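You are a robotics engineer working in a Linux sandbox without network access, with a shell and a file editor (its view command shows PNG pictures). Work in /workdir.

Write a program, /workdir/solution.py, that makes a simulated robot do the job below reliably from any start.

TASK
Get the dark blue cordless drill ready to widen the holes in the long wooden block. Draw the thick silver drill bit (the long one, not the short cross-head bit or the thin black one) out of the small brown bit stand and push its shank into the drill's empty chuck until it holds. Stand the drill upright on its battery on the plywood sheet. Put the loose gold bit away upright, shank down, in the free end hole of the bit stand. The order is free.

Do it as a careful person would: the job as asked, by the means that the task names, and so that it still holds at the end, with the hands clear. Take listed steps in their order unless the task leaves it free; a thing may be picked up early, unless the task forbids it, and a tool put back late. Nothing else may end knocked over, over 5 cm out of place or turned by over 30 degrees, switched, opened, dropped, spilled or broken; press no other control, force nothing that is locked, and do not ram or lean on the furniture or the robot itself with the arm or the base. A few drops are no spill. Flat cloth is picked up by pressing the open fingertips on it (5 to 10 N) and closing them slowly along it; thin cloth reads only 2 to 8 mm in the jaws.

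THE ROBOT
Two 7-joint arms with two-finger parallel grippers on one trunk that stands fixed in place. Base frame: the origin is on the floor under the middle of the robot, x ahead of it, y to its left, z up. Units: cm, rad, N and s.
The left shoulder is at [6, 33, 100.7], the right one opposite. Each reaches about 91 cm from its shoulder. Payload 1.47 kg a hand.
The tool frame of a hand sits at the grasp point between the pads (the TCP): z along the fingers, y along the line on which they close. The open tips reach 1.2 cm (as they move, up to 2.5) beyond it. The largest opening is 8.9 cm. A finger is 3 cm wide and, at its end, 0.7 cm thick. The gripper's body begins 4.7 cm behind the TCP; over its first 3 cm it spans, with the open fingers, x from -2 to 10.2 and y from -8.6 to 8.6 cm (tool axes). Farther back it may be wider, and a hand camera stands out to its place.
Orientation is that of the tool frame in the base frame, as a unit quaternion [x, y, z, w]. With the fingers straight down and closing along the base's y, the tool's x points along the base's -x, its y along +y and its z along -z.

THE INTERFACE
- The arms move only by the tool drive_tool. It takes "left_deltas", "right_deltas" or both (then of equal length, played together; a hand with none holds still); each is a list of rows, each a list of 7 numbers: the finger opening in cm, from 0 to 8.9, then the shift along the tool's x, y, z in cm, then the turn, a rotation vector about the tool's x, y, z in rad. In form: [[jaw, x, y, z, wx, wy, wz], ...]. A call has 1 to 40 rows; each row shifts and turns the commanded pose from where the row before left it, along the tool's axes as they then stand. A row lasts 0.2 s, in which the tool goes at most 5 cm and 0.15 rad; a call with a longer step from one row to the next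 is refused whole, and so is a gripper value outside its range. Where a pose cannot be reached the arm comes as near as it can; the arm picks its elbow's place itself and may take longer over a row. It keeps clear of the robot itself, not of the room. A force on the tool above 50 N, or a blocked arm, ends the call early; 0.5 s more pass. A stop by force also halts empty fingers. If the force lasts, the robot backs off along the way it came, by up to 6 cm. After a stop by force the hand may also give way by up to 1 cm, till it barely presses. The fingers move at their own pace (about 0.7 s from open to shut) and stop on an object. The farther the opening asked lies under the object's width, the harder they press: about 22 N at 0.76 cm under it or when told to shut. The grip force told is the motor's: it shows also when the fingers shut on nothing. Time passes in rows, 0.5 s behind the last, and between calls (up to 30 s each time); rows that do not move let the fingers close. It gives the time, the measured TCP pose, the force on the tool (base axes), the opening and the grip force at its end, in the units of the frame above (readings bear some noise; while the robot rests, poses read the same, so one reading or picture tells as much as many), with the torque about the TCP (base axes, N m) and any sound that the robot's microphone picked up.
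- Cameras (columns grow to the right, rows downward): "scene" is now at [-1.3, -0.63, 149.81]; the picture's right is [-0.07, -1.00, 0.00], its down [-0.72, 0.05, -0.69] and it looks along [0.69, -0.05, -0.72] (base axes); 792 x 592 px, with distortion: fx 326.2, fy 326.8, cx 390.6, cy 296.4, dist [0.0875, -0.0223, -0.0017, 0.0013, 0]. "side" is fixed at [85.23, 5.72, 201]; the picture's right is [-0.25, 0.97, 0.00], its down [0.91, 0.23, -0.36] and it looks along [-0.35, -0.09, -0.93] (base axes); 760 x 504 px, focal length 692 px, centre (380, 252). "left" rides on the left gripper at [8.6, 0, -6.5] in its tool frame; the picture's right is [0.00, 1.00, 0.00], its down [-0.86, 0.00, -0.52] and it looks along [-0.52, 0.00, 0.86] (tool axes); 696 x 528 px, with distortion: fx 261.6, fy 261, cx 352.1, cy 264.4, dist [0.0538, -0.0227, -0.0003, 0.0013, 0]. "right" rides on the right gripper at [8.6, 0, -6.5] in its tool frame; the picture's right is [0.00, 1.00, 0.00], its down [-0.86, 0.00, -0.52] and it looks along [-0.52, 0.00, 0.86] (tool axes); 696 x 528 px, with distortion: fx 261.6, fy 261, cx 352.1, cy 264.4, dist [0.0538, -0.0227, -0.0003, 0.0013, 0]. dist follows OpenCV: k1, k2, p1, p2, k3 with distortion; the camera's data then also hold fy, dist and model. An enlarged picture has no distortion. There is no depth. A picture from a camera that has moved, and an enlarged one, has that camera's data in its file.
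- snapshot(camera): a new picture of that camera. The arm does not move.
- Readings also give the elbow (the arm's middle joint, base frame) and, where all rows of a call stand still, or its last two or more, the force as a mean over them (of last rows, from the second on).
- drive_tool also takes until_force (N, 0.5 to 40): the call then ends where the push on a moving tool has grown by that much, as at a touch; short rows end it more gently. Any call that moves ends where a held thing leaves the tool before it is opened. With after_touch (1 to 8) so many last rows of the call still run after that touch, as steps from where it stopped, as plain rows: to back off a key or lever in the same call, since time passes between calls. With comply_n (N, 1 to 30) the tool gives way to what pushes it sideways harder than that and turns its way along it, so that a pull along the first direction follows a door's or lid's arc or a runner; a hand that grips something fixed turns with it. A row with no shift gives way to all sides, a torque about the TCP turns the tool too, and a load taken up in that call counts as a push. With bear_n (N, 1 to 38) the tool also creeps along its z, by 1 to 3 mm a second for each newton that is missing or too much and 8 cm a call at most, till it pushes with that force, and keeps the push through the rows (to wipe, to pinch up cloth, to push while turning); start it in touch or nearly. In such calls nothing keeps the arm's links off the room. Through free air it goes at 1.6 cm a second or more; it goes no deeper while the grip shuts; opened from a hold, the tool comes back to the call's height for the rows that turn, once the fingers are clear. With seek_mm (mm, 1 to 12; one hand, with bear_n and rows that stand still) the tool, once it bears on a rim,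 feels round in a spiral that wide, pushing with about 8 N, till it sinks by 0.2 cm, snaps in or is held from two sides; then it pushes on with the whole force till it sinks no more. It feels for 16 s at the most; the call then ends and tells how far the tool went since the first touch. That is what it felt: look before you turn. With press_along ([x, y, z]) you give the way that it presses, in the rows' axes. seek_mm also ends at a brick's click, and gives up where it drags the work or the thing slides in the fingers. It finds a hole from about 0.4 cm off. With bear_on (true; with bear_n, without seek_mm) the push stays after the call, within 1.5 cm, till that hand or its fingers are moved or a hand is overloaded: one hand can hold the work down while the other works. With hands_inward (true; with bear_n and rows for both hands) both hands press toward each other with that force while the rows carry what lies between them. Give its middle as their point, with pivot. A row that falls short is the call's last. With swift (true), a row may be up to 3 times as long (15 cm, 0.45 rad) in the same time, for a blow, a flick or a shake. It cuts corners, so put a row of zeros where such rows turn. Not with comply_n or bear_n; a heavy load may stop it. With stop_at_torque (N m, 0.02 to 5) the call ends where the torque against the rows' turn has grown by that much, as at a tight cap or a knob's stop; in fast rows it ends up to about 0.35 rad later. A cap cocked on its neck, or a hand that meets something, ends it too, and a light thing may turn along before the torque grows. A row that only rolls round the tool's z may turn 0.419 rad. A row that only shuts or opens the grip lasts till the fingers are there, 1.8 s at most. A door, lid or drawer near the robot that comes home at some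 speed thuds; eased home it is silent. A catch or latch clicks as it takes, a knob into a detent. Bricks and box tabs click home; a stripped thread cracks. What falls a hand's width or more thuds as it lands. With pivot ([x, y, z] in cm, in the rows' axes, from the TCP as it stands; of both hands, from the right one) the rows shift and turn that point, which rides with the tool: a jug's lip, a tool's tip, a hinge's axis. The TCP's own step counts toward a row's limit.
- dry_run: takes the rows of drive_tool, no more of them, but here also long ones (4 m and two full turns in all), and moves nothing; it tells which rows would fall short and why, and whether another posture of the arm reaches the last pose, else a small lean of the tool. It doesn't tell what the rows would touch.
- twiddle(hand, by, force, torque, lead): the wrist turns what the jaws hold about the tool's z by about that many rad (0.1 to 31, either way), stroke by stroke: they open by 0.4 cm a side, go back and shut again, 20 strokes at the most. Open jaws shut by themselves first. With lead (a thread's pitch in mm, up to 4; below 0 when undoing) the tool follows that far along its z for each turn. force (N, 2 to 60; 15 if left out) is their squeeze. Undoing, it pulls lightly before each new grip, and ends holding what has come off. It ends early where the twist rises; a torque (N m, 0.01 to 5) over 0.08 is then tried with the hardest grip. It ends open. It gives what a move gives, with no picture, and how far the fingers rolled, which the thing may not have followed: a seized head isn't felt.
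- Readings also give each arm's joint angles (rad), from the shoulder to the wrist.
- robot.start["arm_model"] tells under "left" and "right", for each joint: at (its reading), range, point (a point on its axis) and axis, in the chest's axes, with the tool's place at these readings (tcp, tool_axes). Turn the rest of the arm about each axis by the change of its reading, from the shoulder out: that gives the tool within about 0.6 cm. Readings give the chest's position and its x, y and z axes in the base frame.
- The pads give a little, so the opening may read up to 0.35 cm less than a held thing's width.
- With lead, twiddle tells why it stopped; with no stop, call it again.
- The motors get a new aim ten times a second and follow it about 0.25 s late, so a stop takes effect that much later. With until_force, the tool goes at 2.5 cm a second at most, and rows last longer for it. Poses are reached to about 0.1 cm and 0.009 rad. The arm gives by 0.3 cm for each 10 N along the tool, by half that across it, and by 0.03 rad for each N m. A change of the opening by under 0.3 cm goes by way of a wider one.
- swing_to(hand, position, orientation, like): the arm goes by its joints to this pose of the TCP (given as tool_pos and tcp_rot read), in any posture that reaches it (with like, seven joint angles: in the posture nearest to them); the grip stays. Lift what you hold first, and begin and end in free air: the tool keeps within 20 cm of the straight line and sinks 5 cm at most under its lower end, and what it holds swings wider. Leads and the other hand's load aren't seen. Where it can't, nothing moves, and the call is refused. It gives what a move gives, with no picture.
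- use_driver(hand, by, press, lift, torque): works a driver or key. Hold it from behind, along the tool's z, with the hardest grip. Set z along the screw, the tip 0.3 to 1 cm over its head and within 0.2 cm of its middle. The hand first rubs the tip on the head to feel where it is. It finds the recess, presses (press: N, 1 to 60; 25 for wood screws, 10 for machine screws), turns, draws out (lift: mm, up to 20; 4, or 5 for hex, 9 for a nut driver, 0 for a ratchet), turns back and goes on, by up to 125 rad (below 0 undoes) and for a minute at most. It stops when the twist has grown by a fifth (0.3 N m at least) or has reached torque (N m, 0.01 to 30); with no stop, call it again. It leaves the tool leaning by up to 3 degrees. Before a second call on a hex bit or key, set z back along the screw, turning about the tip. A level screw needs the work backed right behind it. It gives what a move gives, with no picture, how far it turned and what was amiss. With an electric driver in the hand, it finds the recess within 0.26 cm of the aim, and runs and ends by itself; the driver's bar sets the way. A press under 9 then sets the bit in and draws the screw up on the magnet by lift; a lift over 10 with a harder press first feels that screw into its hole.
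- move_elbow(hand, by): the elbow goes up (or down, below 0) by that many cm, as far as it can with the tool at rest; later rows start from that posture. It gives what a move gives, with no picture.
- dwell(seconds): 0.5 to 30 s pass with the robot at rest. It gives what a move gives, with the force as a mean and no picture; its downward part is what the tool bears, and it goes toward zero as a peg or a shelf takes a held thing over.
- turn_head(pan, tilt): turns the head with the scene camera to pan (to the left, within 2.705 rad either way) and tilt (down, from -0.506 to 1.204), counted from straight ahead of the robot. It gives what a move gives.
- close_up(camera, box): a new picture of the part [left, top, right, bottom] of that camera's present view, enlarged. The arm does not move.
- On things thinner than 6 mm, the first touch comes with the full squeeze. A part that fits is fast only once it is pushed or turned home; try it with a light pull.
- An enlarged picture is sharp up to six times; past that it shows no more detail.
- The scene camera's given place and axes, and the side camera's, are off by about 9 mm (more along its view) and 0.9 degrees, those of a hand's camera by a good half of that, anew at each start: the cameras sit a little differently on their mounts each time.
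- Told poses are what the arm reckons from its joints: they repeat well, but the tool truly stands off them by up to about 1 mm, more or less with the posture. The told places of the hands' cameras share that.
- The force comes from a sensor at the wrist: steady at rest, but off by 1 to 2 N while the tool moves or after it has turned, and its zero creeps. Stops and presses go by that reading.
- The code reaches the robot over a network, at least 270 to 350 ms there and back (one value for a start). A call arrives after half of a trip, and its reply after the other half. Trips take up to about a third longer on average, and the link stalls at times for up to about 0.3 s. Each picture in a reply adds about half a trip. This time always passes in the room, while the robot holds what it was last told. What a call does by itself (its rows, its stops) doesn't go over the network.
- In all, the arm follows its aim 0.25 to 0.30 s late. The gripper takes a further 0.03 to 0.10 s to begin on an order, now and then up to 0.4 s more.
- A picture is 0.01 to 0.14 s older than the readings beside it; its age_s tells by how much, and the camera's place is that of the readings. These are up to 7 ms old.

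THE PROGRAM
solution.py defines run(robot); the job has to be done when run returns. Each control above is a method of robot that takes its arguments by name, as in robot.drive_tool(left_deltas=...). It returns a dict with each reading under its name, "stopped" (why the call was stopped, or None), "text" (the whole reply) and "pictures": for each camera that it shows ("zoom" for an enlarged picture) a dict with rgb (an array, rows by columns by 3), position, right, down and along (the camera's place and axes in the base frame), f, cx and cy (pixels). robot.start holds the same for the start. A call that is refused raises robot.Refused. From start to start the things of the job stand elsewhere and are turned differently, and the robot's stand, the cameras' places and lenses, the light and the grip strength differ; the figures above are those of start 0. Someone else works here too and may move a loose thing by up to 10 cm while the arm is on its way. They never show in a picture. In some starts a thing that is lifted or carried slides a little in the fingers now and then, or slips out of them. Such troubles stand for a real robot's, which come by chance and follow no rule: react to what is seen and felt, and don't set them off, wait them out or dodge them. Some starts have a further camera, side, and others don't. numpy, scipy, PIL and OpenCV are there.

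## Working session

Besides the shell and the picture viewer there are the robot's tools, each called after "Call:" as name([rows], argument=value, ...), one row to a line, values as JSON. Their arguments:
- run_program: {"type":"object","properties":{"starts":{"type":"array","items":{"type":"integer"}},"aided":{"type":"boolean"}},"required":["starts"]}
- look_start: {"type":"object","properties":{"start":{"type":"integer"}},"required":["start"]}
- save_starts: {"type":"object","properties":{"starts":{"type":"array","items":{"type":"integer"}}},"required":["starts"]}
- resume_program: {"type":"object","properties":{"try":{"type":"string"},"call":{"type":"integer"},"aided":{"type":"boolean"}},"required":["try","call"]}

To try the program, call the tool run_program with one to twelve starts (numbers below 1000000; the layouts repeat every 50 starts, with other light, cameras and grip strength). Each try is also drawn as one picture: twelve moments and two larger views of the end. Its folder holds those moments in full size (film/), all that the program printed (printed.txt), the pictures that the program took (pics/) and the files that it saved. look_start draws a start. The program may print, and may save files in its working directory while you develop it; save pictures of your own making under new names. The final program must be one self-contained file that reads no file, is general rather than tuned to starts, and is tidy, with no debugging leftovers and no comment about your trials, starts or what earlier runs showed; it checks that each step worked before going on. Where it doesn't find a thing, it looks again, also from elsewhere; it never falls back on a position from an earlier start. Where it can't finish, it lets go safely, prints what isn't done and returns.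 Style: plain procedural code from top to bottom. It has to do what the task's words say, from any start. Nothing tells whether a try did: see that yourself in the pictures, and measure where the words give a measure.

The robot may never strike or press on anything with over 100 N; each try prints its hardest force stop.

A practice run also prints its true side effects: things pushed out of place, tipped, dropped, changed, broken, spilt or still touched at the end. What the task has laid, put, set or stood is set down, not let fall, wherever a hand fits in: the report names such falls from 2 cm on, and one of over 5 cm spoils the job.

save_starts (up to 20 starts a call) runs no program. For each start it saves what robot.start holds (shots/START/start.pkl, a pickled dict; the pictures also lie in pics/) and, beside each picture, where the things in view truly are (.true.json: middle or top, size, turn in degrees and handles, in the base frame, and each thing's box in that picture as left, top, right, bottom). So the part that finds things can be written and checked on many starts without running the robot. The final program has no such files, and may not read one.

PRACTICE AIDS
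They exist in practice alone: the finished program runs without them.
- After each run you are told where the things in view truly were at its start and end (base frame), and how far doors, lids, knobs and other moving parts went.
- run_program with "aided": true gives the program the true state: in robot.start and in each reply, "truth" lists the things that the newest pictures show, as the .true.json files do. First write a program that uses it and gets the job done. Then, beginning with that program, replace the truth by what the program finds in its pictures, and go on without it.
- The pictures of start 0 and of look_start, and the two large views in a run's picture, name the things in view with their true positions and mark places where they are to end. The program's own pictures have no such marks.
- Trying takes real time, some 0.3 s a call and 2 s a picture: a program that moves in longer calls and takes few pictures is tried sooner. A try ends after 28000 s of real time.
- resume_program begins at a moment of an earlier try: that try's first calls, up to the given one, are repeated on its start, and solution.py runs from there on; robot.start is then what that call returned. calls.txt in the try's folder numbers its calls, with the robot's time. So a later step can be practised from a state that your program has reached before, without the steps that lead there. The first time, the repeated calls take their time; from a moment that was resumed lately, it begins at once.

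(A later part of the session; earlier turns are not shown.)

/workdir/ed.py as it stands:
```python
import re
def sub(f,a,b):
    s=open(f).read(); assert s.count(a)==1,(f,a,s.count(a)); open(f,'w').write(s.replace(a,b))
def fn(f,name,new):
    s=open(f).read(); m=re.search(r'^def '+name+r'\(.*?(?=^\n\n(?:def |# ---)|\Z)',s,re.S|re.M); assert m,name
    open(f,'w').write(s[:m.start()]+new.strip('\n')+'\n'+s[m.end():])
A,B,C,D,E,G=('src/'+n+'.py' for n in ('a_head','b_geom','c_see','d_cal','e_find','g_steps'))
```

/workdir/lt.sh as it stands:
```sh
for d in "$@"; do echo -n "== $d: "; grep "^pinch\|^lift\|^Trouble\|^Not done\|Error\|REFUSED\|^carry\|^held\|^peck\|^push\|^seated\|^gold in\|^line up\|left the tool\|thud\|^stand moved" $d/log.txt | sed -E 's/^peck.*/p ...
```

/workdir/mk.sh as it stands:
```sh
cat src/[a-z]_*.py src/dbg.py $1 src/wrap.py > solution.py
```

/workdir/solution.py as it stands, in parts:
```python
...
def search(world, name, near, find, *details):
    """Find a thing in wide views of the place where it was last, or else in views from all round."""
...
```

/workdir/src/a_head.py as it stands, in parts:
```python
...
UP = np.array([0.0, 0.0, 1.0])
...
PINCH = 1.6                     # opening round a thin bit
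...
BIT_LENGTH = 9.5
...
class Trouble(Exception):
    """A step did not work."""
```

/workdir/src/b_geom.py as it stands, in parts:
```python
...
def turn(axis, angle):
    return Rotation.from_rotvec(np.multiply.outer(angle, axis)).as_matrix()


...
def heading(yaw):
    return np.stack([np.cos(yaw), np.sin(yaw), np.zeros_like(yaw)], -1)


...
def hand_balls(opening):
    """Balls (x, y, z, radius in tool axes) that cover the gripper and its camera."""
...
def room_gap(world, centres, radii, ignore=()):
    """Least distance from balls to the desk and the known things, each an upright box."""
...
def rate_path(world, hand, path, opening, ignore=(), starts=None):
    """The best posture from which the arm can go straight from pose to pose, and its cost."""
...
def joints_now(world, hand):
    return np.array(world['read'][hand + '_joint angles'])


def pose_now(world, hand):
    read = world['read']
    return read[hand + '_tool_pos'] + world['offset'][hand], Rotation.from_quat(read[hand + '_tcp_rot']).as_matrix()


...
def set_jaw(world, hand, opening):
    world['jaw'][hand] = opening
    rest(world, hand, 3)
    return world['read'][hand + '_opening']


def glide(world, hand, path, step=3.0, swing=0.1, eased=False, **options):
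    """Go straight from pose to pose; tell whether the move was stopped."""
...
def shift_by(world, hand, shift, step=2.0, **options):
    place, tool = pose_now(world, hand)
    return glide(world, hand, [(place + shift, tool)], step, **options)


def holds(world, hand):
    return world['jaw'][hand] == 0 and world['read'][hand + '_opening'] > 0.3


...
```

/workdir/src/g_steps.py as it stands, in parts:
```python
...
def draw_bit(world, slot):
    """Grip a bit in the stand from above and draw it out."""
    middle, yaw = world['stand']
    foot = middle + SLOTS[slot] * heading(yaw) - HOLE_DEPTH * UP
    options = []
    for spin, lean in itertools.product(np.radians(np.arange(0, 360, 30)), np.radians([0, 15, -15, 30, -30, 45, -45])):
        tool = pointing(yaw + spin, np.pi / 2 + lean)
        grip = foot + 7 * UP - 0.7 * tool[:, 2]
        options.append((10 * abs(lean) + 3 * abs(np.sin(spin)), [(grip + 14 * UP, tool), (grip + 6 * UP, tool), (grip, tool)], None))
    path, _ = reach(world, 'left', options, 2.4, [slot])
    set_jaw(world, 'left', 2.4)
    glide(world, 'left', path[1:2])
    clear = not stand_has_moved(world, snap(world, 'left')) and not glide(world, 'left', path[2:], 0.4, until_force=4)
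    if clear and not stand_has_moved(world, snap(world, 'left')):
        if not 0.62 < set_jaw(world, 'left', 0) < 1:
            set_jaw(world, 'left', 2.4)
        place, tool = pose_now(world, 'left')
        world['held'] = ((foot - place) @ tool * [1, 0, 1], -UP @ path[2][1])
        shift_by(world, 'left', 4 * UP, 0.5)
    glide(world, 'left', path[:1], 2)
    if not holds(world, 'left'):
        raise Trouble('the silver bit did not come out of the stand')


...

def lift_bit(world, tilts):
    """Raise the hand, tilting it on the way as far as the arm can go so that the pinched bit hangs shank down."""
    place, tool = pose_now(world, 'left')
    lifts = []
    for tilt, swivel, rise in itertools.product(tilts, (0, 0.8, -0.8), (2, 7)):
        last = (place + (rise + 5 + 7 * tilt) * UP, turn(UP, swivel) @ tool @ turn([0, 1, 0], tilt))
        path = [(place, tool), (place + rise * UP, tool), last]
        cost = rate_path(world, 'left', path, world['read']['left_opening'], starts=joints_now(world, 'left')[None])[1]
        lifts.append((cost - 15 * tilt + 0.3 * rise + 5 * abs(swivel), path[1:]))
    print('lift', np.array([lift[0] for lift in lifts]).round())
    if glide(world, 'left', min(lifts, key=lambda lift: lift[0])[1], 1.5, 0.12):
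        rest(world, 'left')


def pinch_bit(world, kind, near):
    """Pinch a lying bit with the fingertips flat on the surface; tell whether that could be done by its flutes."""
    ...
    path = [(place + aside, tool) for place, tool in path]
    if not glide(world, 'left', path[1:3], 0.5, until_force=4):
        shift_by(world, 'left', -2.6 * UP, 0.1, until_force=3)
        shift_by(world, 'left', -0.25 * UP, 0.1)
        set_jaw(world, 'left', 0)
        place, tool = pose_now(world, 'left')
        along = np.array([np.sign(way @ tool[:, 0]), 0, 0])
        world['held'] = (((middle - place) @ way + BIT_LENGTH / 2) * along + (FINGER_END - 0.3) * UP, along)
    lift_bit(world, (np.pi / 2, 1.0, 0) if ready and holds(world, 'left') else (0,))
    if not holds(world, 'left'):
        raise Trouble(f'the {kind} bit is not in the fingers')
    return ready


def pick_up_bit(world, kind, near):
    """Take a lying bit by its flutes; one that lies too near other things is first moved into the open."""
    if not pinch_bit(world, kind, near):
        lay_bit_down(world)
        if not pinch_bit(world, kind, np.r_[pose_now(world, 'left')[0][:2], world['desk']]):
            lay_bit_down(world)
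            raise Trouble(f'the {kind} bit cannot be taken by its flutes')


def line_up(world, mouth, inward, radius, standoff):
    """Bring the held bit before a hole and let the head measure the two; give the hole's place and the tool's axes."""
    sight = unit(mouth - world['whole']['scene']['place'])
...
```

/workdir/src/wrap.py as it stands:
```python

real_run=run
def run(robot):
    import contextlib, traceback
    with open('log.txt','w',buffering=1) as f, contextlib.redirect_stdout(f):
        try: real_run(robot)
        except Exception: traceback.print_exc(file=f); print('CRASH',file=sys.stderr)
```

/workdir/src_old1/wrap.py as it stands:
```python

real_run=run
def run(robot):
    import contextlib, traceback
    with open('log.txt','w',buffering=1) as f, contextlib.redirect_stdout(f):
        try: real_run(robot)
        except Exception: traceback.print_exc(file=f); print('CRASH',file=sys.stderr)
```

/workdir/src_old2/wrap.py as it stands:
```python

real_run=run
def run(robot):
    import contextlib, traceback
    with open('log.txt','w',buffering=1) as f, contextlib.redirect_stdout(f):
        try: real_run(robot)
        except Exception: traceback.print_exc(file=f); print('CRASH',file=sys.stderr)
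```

```bash
cd /workdir && grep "^TRIAL\|Error" runs/030*/log.txt
```

```text
TRIAL 0.25 0 -2.5 dt 1.6 [0.0, 0.0, 0.0] [17.9, 17.7, 17.8] depth 3.08 90
TRIAL 0.25 0.0 2.5 dt 1.8 [0.58, 0.0, 0.0] [21.0, 16.1, 15.8] depth 3.11 90
TRIAL 0.25 0.35 2.5 dt 1.8 [0.58, 0.58, 0.58] [20.7, 21.2, 21.5] depth 2.11 90
TRIAL 0.25 0 -2 dt 1.6 [0.64, 0.64, 0.64] [21.8, 21.9, 21.9] depth 2.13 90
TRIAL 0.25 0 0.5 dt 1.6 [0.58, 0.58, 0.58] [21.6, 20.6, 21.4] depth 2.33 91
TRIAL 0.25 0.0 2.5 dt 1.8 [0.58, 0.58, 0.0] [20.9, 20.4, 1.9] depth 3.21 90
TRIAL 0.25 0.35 2.5 dt 1.6 [0.58, 0.58, 0.58] [20.8, 21.5, 20.9] depth 2.22 90
TRIAL 0.25 0 -2 dt 1.9 [0.64, 0.0, 0.0] [22.1, 18.1, 17.3] depth 3.08 90
TRIAL 0.25 0 0.5 dt 1.9 [0.58, 0.58, 0.0] [21.4, 22.1, 17.5] depth 6.12 90
TRIAL 0.25 0.0 2.5 dt 1.8 [0.58, 0.0, 0.0] [21.4, 15.5, 15.6] depth 3.13 90
TRIAL 0.25 0.35 2.5 dt 1.8 [0.58, 0.58, 0.58] [20.9, 20.9, 20.7] depth 2.12 91
TRIAL 0.25 0 -2 dt 1.9 [0.64, 0.64, 0.64] [21.8, 22.3, 21.5] depth 2.26 90
TRIAL 0.25 0 0.5 dt 1.8 [0.58, 0.0, 0.0] [21.6, 18.3, 17.8] depth 3.21 90
TRIAL 0.25 0.0 2.5 dt 1.8 [0.58, 0.58, 0.58] [21.1, 21.5, 20.8] depth 2.34 90
TRIAL 0.25 0.35 2.5 dt 1.7 [0.58, 0.58, 0.58] [20.3, 19.7, 19.7] depth 2.26 90
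TRIAL 0.25 0 -2 dt 1.9 [0.64, 0.64, 0.64] [22.0, 21.2, 21.6] depth 2.25 90
TRIAL 0.25 0 0.5 dt 1.8 [0.58, 0.58, 0.58] [21.4, 21.4, 21.8] depth 2.30 91
TRIAL 0.25 0.0 2.5 dt 1.9 [0.58, 0.58, 0.0] [20.9, 21.0, 17.5] depth 3.27 90
TRIAL 0.25 0.35 2.5 dt 1.7 [0.58, 0.58, 0.26] [19.8, 20.4, 0.1] depth 6.09 90
TRIAL 0.25 0 -2 dt 1.6 [0.64, 0.0, 0.0] [22.3, 16.1, 15.8] depth 6.18 90
TRIAL 0.25 0 0.5 dt 1.6 [0.58, 0.58, 0.58] [21.1, 21.5, 20.9] depth 2.29 90
```

```bash
cd /workdir && cat > e4.py <<'EOF'
exec(open('ed.py').read())
fn(G,'lift_bit','''
def drag_bit(world):
    """Slide the pinched bit along the surface toward the open desk and let go; give where it then lies."""
    (place, tool), (end, way) = pose_now(world, 'left'), world['held']
    balls = np.vstack([hand_balls(0.6), np.column_stack([np.linspace(end, end - BIT_LENGTH * way, 9), np.full(9, 0.3)])])
    centres = place + balls[:, :3] @ tool.T
    shifts = 6 * heading(np.radians(np.arange(0, 360, 15)))
    gaps = sum(room_gap(world, centres + part * shifts[:, None], balls[:, 3]) for part in (0.1, 0.3, 0.6, 1))
    middles = centres[-5] + shifts
    shift = shifts[np.argmax(gaps - 0.5 * KDTree(world['bare']).query(middles)[0])]
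    print('drag', shift)
    glide(world, 'left', [(place + 0.4 * UP, tool), (place + shift + 0.4 * UP, tool), (place + shift + 0.1 * UP, tool)], 0.4, until_force=4)
    set_jaw(world, 'left', PINCH)
    shift_by(world, 'left', 11 * UP)
    return centres[-5] + shift


def lift_bit(world):
    """Raise the pinched bit, tilting the hand on the way as far as it can go so that the shank points down."""
    place, tool = pose_now(world, 'left')
    lifts = []
    for tilt, swivel, rise in itertools.product((np.pi / 2, 1.0, 0), (0, 0.8, -0.8), (2, 7)):
        last = (place + (rise + 5 + 7 * tilt) * UP, turn(UP, swivel) @ tool @ turn([0, 1, 0], tilt))
        path = [(place, tool), (place + rise * UP, tool), last]
        cost = rate_path(world, 'left', path, world['read']['left_opening'], starts=joints_now(world, 'left')[None])[1]
        lifts.append((cost - 15 * tilt + 0.3 * rise + 5 * abs(swivel), path[1:]))
    if glide(world, 'left', min(lifts, key=lambda lift: lift[0])[1], 1.5, 0.12):
        shift_by(world, 'left', 5 * UP)
''')
sub(G,"""    lift_bit(world, (np.pi / 2, 1.0, 0) if ready and holds(world, 'left') else (0,))
    if not holds(world, 'left'):
        raise Trouble(f'the {kind} bit is not in the fingers')""","""    if not holds(world, 'left'):
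        glide(world, 'left', path[1:2], 2)
        raise Trouble(f'the fingers missed the {kind} bit')""")
fn(G,'pick_up_bit','''
def pick_up_bit(world, kind, near):
    """Take a lying bit by its flutes; one that lies too near other things is first slid into the open."""
    for _ in range(4):
        if pinch_bit(world, kind, near):
            lift_bit(world)
            break
        near = drag_bit(world)
    if not holds(world, 'left'):
        raise Trouble(f'the {kind} bit did not come up with the fingers')
''')
EOF
python3 e4.py; sed -i 's/\^lift/^drag/; s/\\|^stand moved//; s/\\|^line up//' lt.sh; sh mk.sh
```

```text
(no output)
```

Call:
run_program(starts=[15,0,3,9,12,20], aided=true)

```text
start 15: the program ran to its end; ended at 528 s after 259 calls; force stops 0; side effects: none; picture: runs/031_start15/film.png
truly, at the start (base frame, cm): drill chuck middle [70.0, 26.1, 106.2], turned to -0.0 degrees (shut 0.0, open 360.0); cordless angle drill middle [70.0, 28.1, 94.4], turned -90.0 degrees; plywood sheet top [67.0, -27.0, 76.2], turned 90.0 degrees; gold drill bit middle [59.7, 15.0, 75.3], turned 90.0 degrees; first bit stand hole top [61.4, 9.8, 76.0], turned 158.0 degrees
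truly, at the end (base frame, cm): drill chuck middle [53.1, -25.0, 107.4], turned to -0.6 degrees (shut 0.0, open 360.0); cordless angle drill middle [54.6, -26.4, 95.6], turned 137.0 degrees; plywood sheet top [67.0, -27.0, 76.2], turned 90.0 degrees; gold drill bit middle [61.5, 9.9, 80.7], turned 13.0 degrees; first bit stand hole top [61.4, 9.8, 76.0], turned 158.0 degrees; thick silver drill bit middle [50.0, -22.1, 107.4], turned -133.0 degrees; drill direction switch middle [54.9, -27.3, 97.4], slid to 0.5 (shut -0.5, open 0.5); drill trigger middle [54.3, -26.1, 94.1], slid to -0.0 (shut 0.0, open 0.7)
truly, parts that move: drill chuck turns from 0 (shut) to 360 (open) degrees: -0 at the start, -0.6 to -0 on the way, -0.6 at the end; drill direction switch slides from -5 (shut) to 5 (open) mm: 5 at the start, 5 to 5 on the way, 5 at the end; drill trigger slides from 0 (shut) to 7 (open) mm: -0 at the start, -0 to -0 on the way, -0 at the end; sleep key slides from 0 (shut) to 2 (open) mm: -0 at the start, -0 to -0 on the way, -0 at the end; mute key slides from 0 (shut) to 2 (open) mm: -0 at the start, -0 to -0 on the way, -0 at the end; zoom key slides from 0 (shut) to 2 (open) mm: -0 at the start, -0 to -0 on the way, -0 at the end; escape key slides from 0 (shut) to 4 (open) mm: -0 at the start, -0 to -0 on the way, -0 at the end; sliding clamp jaw slides from 0 (shut) to 135 (open) mm: 41.7 at the start, 41.7 to 41.7 on the way, 41.7 at the end

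start 0: the program ran to its end; ended at 554 s after 257 calls; force stops 0; side effects: none; picture: runs/031_start0/film.png
truly, at the start (base frame, cm): drill chuck middle [65.0, 31.0, 106.2], turned to -0.0 degrees (shut 0.0, open 360.0); cordless angle drill middle [65.0, 33.1, 94.4], turned -90.0 degrees; plywood sheet top [62.0, -22.0, 76.2], turned 90.0 degrees; gold drill bit middle [54.8, 20.0, 75.3], turned 90.0 degrees; first bit stand hole top [53.2, 14.0, 76.0], turned -177.0 degrees
truly, at the end (base frame, cm): drill chuck middle [48.2, -18.3, 107.4], turned to 2.0 degrees (shut 0.0, open 360.0); cordless angle drill middle [49.6, -19.8, 95.6], turned 133.0 degrees; plywood sheet top [62.0, -22.0, 76.2], turned 90.0 degrees; gold drill bit middle [53.1, 14.1, 80.7], turned 23.0 degrees; first bit stand hole top [53.2, 14.0, 76.0], turned -177.0 degrees; thick silver drill bit middle [45.3, -15.2, 107.4], turned -137.0 degrees; drill direction switch middle [49.8, -20.7, 97.4], slid to 0.5 (shut -0.5, open 0.5); drill trigger middle [49.3, -19.5, 94.1], slid to -0.0 (shut 0.0, open 0.7)
truly, parts that move: drill chuck turns from 0 (shut) to 360 (open) degrees: -0 at the start, -0 to 2.2 on the way, 2 at the end; drill direction switch slides from -5 (shut) to 5 (open) mm: 5 at the start, 5 to 5 on the way, 5 at the end; drill trigger slides from 0 (shut) to 7 (open) mm: -0 at the start, -0 to -0 on the way, -0 at the end; sleep key slides from 0 (shut) to 2 (open) mm: -0 at the start, -0 to -0 on the way, -0 at the end; zoom key slides from 0 (shut) to 2 (open) mm: -0 at the start, -0 to -0 on the way, -0 at the end; escape key slides from 0 (shut) to 4 (open) mm: -0 at the start, -0 to -0 on the way, -0 at the end; mute key slides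 from 0 (shut) to 2 (open) mm: -0 at the start, -0 to -0 on the way, -0 at the end; quieter key slides from 0 (shut) to 2 (open) mm: -0 at the start, -0 to -0 on the way, -0 at the end

start 3: the program ran to its end; ended at 480 s after 223 calls; force stops 0; side effects: none; picture: runs/031_start3/film.png
truly, at the start (base frame, cm): drill chuck middle [65.0, 21.0, 106.2], turned to -0.0 degrees (shut 0.0, open 360.0); cordless angle drill middle [65.0, 23.1, 94.4], turned -90.0 degrees; plywood sheet top [62.0, -32.0, 76.2], turned 90.0 degrees; gold drill bit middle [54.8, 10.0, 75.3], turned 90.0 degrees; first bit stand hole top [54.2, 21.9, 76.0], turned 19.0 degrees; drill direction switch middle [65.5, 23.9, 96.2], slid to 0.5 (shut -0.5, open 0.5); drill trigger middle [65.0, 22.6, 92.9], slid to -0.0 (shut 0.0, open 0.7); thick silver drill bit middle [47.5, 19.6, 80.7], turned 19.0 degrees
truly, at the end (base frame, cm): drill chuck middle [54.0, -30.2, 107.4], turned to -0.6 degrees (shut 0.0, open 360.0); cordless angle drill middle [55.6, -31.4, 95.6], turned 143.0 degrees; plywood sheet top [62.0, -32.0, 76.2], turned 90.0 degrees; gold drill bit middle [54.2, 22.0, 80.7], turned 6.0 degrees; first bit stand hole top [54.2, 21.9, 76.0], turned 19.0 degrees; thick silver drill bit middle [50.6, -27.6, 107.4], turned 53.0 degrees; drill direction switch middle [56.0, -32.3, 97.4], slid to 0.5 (shut -0.5, open 0.5); drill trigger middle [55.3, -31.2, 94.1], slid to -0.0 (shut 0.0, open 0.7)
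truly, parts that move: drill chuck turns from 0 (shut) to 360 (open) degrees: -0 at the start, -0.7 to -0 on the way, -0.6 at the end; drill direction switch slides from -5 (shut) to 5 (open) mm: 5 at the start, 5 to 5 on the way, 5 at the end; drill trigger slides from 0 (shut) to 7 (open) mm: -0 at the start, -0 to -0 on the way, -0 at the end; louder key slides from 0 (shut) to 2 (open) mm: -0 at the start, -0 to -0 on the way, -0 at the end; sleep key slides from 0 (shut) to 2 (open) mm: -0 at the start, -0 to -0 on the way, -0 at the end; mute key slides from 0 (shut) to 2 (open) mm: -0 at the start, -0 to -0 on the way, -0 at the end; quieter key slides from 0 (shut) to 2 (open) mm: -0 at the start, -0 to -0 on the way, -0 at the end; zoom key slides from 0 (shut) to 2 (open) mm: -0 at the start, -0 to -0 on the way, -0 at the end

start 9: the program ran to its end; ended at 483 s after 224 calls; force stops 0; side effects: none; picture: runs/031_start9/film.png
truly, at the start (base frame, cm): drill chuck middle [65.0, 26.0, 106.2], turned to -0.0 degrees (shut 0.0, open 360.0); cordless angle drill middle [65.0, 28.1, 94.4], turned -90.0 degrees; plywood sheet top [62.0, -27.0, 76.2], turned 90.0 degrees; gold drill bit middle [54.8, 15.0, 75.3], turned 90.0 degrees; first bit stand hole top [54.1, 6.8, 76.0], turned -169.0 degrees
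truly, at the end (base frame, cm): drill chuck middle [54.7, -25.1, 107.4], turned to 0.0 degrees (shut 0.0, open 360.0); cordless angle drill middle [56.2, -26.4, 95.6], turned 139.0 degrees; plywood sheet top [62.0, -27.0, 76.2], turned 90.0 degrees; gold drill bit middle [54.1, 6.8, 80.7], turned -16.0 degrees; first bit stand hole top [54.1, 6.9, 76.0], turned -169.0 degrees; thick silver drill bit middle [51.4, -22.2, 107.4], turned -131.0 degrees; drill direction switch middle [56.5, -27.3, 97.4], slid to 0.5 (shut -0.5, open 0.5); drill trigger middle [55.9, -26.2, 94.1], slid to -0.0 (shut 0.0, open 0.7)
truly, parts that move: drill chuck turns from 0 (shut) to 360 (open) degrees: -0 at the start, -0 to 0.2 on the way, 0 at the end; drill direction switch slides from -5 (shut) to 5 (open) mm: 5 at the start, 5 to 5 on the way, 5 at the end; drill trigger slides from 0 (shut) to 7 (open) mm: -0 at the start, -0 to -0 on the way, -0 at the end; sleep key slides from 0 (shut) to 2 (open) mm: -0 at the start, -0 to -0 on the way, -0 at the end; mute key slides from 0 (shut) to 2 (open) mm: -0 at the start, -0 to -0 on the way, -0 at the end; zoom key slides from 0 (shut) to 2 (open) mm: -0 at the start, -0 to -0 on the way, -0 at the end; escape key slides from 0 (shut) to 4 (open) mm: -0 at the start, -0 to -0 on the way, -0 at the end; sliding clamp jaw slides from 0 (shut) to 135 (open) mm: 41.7 at the start, 41.7 to 41.7 on the way, 41.7 at the end

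start 12: the program ran to its end; ended at 454 s after 216 calls; force stops 0; side effects: none; picture: runs/031_start12/film.png
truly, at the start (base frame, cm): drill chuck middle [70.0, 26.1, 106.2], turned to -0.0 degrees (shut 0.0, open 360.0); cordless angle drill middle [70.0, 28.1, 94.4], turned -90.0 degrees; plywood sheet top [67.0, -27.0, 76.2], turned 90.0 degrees; gold drill bit middle [59.7, 15.0, 75.3], turned 90.0 degrees; first bit stand hole top [68.1, 7.5, 76.0], turned 5.0 degrees
truly, at the end (base frame, cm): drill chuck middle [54.3, -24.8, 107.4], turned to -0.3 degrees (shut 0.0, open 360.0); cordless angle drill middle [55.8, -26.1, 95.6], turned 140.0 degrees; plywood sheet top [67.0, -27.0, 76.2], turned 90.0 degrees; gold drill bit middle [68.2, 7.4, 80.7], turned -4.0 degrees; first bit stand hole top [68.1, 7.5, 76.0], turned 5.0 degrees; thick silver drill bit middle [50.9, -22.0, 107.4], turned 50.0 degrees; drill direction switch middle [56.1, -27.0, 97.4], slid to 0.5 (shut -0.5, open 0.5); drill trigger middle [55.5, -25.9, 94.1], slid to -0.0 (shut 0.0, open 0.7)
truly, parts that move: drill chuck turns from 0 (shut) to 360 (open) degrees: -0 at the start, -0.3 to -0 on the way, -0.3 at the end; drill direction switch slides from -5 (shut) to 5 (open) mm: 5 at the start, 5 to 5 on the way, 5 at the end; drill trigger slides from 0 (shut) to 7 (open) mm: -0 at the start, -0 to -0 on the way, -0 at the end; sleep key slides from 0 (shut) to 2 (open) mm: -0 at the start, -0 to -0 on the way, -0 at the end; mute key slides from 0 (shut) to 2 (open) mm: -0 at the start, -0 to -0 on the way, -0 at the end; zoom key slides from 0 (shut) to 2 (open) mm: -0 at the start, -0 to -0 on the way, -0 at the end; escape key slides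 from 0 (shut) to 4 (open) mm: -0 at the start, -0 to -0 on the way, -0 at the end; sliding clamp jaw slides from 0 (shut) to 135 (open) mm: 41.7 at the start, 41.7 to 41.7 on the way, 41.7 at the end

start 20: the program ran to its end; ended at 617 s after 288 calls; force stops 0; side effects: none; picture: runs/031_start20/film.png
truly, at the start (base frame, cm): drill chuck middle [65.0, 31.0, 106.2], turned to -0.0 degrees (shut 0.0, open 360.0); cordless angle drill middle [65.0, 33.1, 94.4], turned -90.0 degrees; plywood sheet top [62.0, -22.0, 76.2], turned 90.0 degrees; gold drill bit middle [54.8, 20.0, 75.3], turned 90.0 degrees; first bit stand hole top [67.1, 11.5, 76.0], turned -17.0 degrees; wooden block middle [55.6, -4.2, 80.6], turned 90.0 degrees; bar clamp middle [42.4, 5.5, 68.1], turned 152.0 degrees; drill direction switch middle [65.5, 33.9, 96.2], slid to 0.5 (shut -0.5, open 0.5)
truly, at the end (base frame, cm): drill chuck middle [50.7, -19.7, 107.4], turned to -0.7 degrees (shut 0.0, open 360.0); cordless angle drill middle [52.1, -21.1, 95.6], turned 137.0 degrees; plywood sheet top [62.0, -22.0, 76.2], turned 90.0 degrees; gold drill bit middle [67.1, 11.5, 80.8], turned 68.0 degrees; first bit stand hole top [67.1, 11.5, 76.0], turned -17.0 degrees; thick silver drill bit middle [47.5, -16.7, 107.4], turned 47.0 degrees; drill direction switch middle [52.4, -22.0, 97.4], slid to 0.5 (shut -0.5, open 0.5)
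truly, parts that move: drill chuck turns from 0 (shut) to 360 (open) degrees: -0 at the start, -0.8 to -0 on the way, -0.7 at the end; drill direction switch slides from -5 (shut) to 5 (open) mm: 5 at the start, 5 to 5 on the way, 5 at the end; drill trigger slides from 0 (shut) to 7 (open) mm: -0 at the start, -0 to -0 on the way, -0 at the end; sleep key slides from 0 (shut) to 2 (open) mm: -0 at the start, -0 to -0 on the way, -0 at the end; mute key slides from 0 (shut) to 2 (open) mm: -0 at the start, -0 to -0 on the way, -0 at the end; escape key slides from 0 (shut) to 4 (open) mm: -0 at the start, -0 to -0 on the way, -0 at the end; zoom key slides from 0 (shut) to 2 (open) mm: -0 at the start, -0 to -0 on the way, -0 at the end; quieter key slides from 0 (shut) to 2 (open) mm: -0 at the start, -0 to -0 on the way, -0 at the end
```

```bash
cd /workdir && sh lt.sh runs/031*
```

```text
== runs/031_start0: carry 95 [ 53. -21. 106.09];held [0.01 0. 7.91] 90.00 0.94;p;push 14 2.65 True;pinch False -5.0;drag [-3. 5.2 0. ];pinch True 2.5;REF;REF;held [-7.45 0. 2.27] 180.0 0.93;p;seated True 2.38;gold in 1.0;
== runs/031_start12: carry 95 [ 57. -26. 106.2];held [0.02 0. 7.62] 89.00 0.95;p;push 14 2.57 True;pinch True 2.5;REF;held [-7.15 0. 1.99] 181.0 0.97;p;seated True 2.25;gold in 1.0;
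== runs/031_start15: carry 95 [ 57. -26. 106.16];held [0.1 0. 7.68] 90.00 0.96;p;push 14 2.69 True;pinch False -2.0;Trouble in putting the gold bit away: the fingers missed the gold bit;pinch True 2.50;REF;held [-7.17 0. 2.11] 180.0 0.96;p;seated True 2.32;gold in 1.0;
== runs/031_start20: carry 95 [ 53. -21. 106.36];held [0.16 0. 7.87] 91.00 0.96;p;p;push 14 2.69 True;pinch False -3.0;drag [-3. 5.2 0. ];pinch True 2.5;Trouble in putting the gold bit away: the fingers missed the gold bit;pinch True 2.49;REF;held [-7.17 0. 1.87] 181.0 0.97;p;seated True 2.15;gold in 1.0;
== runs/031_start3: carry 95 [ 57. -31. 106.05];REF;REF;REF;held [-0.16 0. 7.39] 90.00 0.90;p;push 14 2.36 True;pinch True 2.5;held [-7.28 0. 1.92] 181.0 0.95;p;p;seated True 2.28;gold in 1.0;
== runs/031_start9: carry 95 [ 57. -26. 106.18];held [0.04 0. 7.7 ] 90.00 0.93;p;push 14 2.42 True;pinch True 2.5;REF;held [-7.27 0. 1.88] 181.0 0.91;p;seated True 2.23;gold in 1.0;
```

```bash
cd /workdir && cat > final.py <<'E'
import glob,re
src=''.join(open(f).read() for f in sorted(glob.glob('src/[a-z]_*.py')))
out=[l for l in src.splitlines() if not (re.match(r"\s*(print\(|rel\(|keep\(|robot = Spy)",l) and not re.search('Trouble in|Not done',l))]
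text=re.sub(r'\n{4,}','\n\n\n','\n'.join(out)+'\n')
text=re.sub(r'(?<!\n)\n\n(# -----)',r'\n\n\n\1',text)
open('solution.py','w').write(text); compile(text,'solution.py','exec')
print(len(text.splitlines()),'lines; longest',max(map(len,text.splitlines())))
E
python3 final.py; grep -n "print(" solution.py
```

```text
1248 lines; longest 149
1231:            print(f'Trouble in {name}: {trouble}')
1232:    print(f'Not done: {name}')
1239:        print('Not done: standing the drill on the plywood, fitting the silver bit and putting the gold bit away')
1246:        print('Not done: fitting the silver bit')
```

Call:
run_program(starts=[1,2])

```text
start 1: the program ran to its end; ended at 460 s after 215 calls; force stops 0; side effects: none; picture: runs/032_start1/film.png
truly, at the start (base frame, cm): drill chuck middle [70.0, 26.0, 106.2], turned to -0.0 degrees (shut 0.0, open 360.0); cordless angle drill middle [70.0, 28.1, 94.4], turned -90.0 degrees; plywood sheet top [67.0, -27.0, 76.2], turned 90.0 degrees; gold drill bit middle [59.8, 15.0, 75.3], turned 90.0 degrees; first bit stand hole top [47.2, 21.7, 76.0], turned -159.0 degrees
truly, at the end (base frame, cm): drill chuck middle [54.2, -24.3, 107.4], turned to -1.5 degrees (shut 0.0, open 360.0); cordless angle drill middle [55.7, -25.6, 95.6], turned 141.0 degrees; plywood sheet top [67.0, -27.0, 76.2], turned 90.0 degrees; gold drill bit middle [47.2, 21.7, 80.7], turned 6.0 degrees; first bit stand hole top [47.2, 21.7, 76.0], turned -159.0 degrees; thick silver drill bit middle [50.8, -21.6, 107.4], turned -129.0 degrees; drill direction switch middle [56.0, -26.5, 97.4], slid to 0.5 (shut -0.5, open 0.5); drill trigger middle [55.4, -25.3, 94.1], slid to -0.0 (shut 0.0, open 0.7)
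truly, parts that move: drill chuck turns from 0 (shut) to 360 (open) degrees: -0 at the start, -1.5 to -0 on the way, -1.5 at the end; drill direction switch slides from -5 (shut) to 5 (open) mm: 5 at the start, 5 to 5 on the way, 5 at the end; drill trigger slides from 0 (shut) to 7 (open) mm: -0 at the start, -0 to -0 on the way, -0 at the end; sleep key slides from 0 (shut) to 2 (open) mm: -0 at the start, -0 to -0 on the way, -0 at the end; mute key slides from 0 (shut) to 2 (open) mm: -0 at the start, -0 to -0 on the way, -0 at the end; zoom key slides from 0 (shut) to 2 (open) mm: -0 at the start, -0 to -0 on the way, -0 at the end; escape key slides from 0 (shut) to 4 (open) mm: -0 at the start, -0 to -0 on the way, -0 at the end; sliding clamp jaw slides from 0 (shut) to 135 (open) mm: 41.7 at the start, 41.7 to 41.7 on the way, 41.7 at the end

start 2: the program ran to its end; ended at 537 s after 253 calls; force stops 0; side effects: none; picture: runs/032_start2/film.png
truly, at the start (base frame, cm): drill chuck middle [65.0, 26.1, 106.2], turned to -0.0 degrees (shut 0.0, open 360.0); cordless angle drill middle [65.0, 28.1, 94.4], turned -90.0 degrees; plywood sheet top [62.0, -27.0, 76.2], turned 90.0 degrees; gold drill bit middle [54.7, 15.0, 75.3], turned 90.0 degrees; first bit stand hole top [52.9, 21.8, 76.0], turned -7.0 degrees
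truly, at the end (base frame, cm): drill chuck middle [53.2, -25.2, 107.4], turned to -1.5 degrees (shut 0.0, open 360.0); cordless angle drill middle [54.8, -26.4, 95.6], turned 142.0 degrees; plywood sheet top [62.0, -27.0, 76.2], turned 90.0 degrees; gold drill bit middle [52.9, 21.8, 80.7], turned -113.0 degrees; first bit stand hole top [52.9, 21.8, 76.0], turned -7.0 degrees; thick silver drill bit middle [49.8, -22.5, 107.4], turned 52.0 degrees; drill direction switch middle [55.1, -27.3, 97.4], slid to 0.5 (shut -0.5, open 0.5); drill trigger middle [54.4, -26.1, 94.1], slid to -0.0 (shut 0.0, open 0.7)
truly, parts that move: drill chuck turns from 0 (shut) to 360 (open) degrees: -0 at the start, -1.5 to -0 on the way, -1.5 at the end; drill direction switch slides from -5 (shut) to 5 (open) mm: 5 at the start, 5 to 5 on the way, 5 at the end; drill trigger slides from 0 (shut) to 7 (open) mm: -0 at the start, -0 to -0 on the way, -0 at the end; sleep key slides from 0 (shut) to 2 (open) mm: -0 at the start, -0 to -0 on the way, -0 at the end; mute key slides from 0 (shut) to 2 (open) mm: -0 at the start, -0 to -0 on the way, -0 at the end; escape key slides from 0 (shut) to 4 (open) mm: -0 at the start, -0 to -0 on the way, -0 at the end; zoom key slides from 0 (shut) to 2 (open) mm: -0 at the start, -0 to -0 on the way, -0 at the end; quieter key slides from 0 (shut) to 2 (open) mm: -0 at the start, -0 to -0 on the way, -0 at the end
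Trouble in putting the gold bit away: the gold bit did not come up with the fingers
```

```bash
cd /workdir && tail runs/032*/printed.txt; cp solution.py fallback1.py; sh mk.sh
```

```text
==> runs/032_start1/printed.txt <==

==> runs/032_start2/printed.txt <==
Trouble in putting the gold bit away: the gold bit did not come up with the fingers
```

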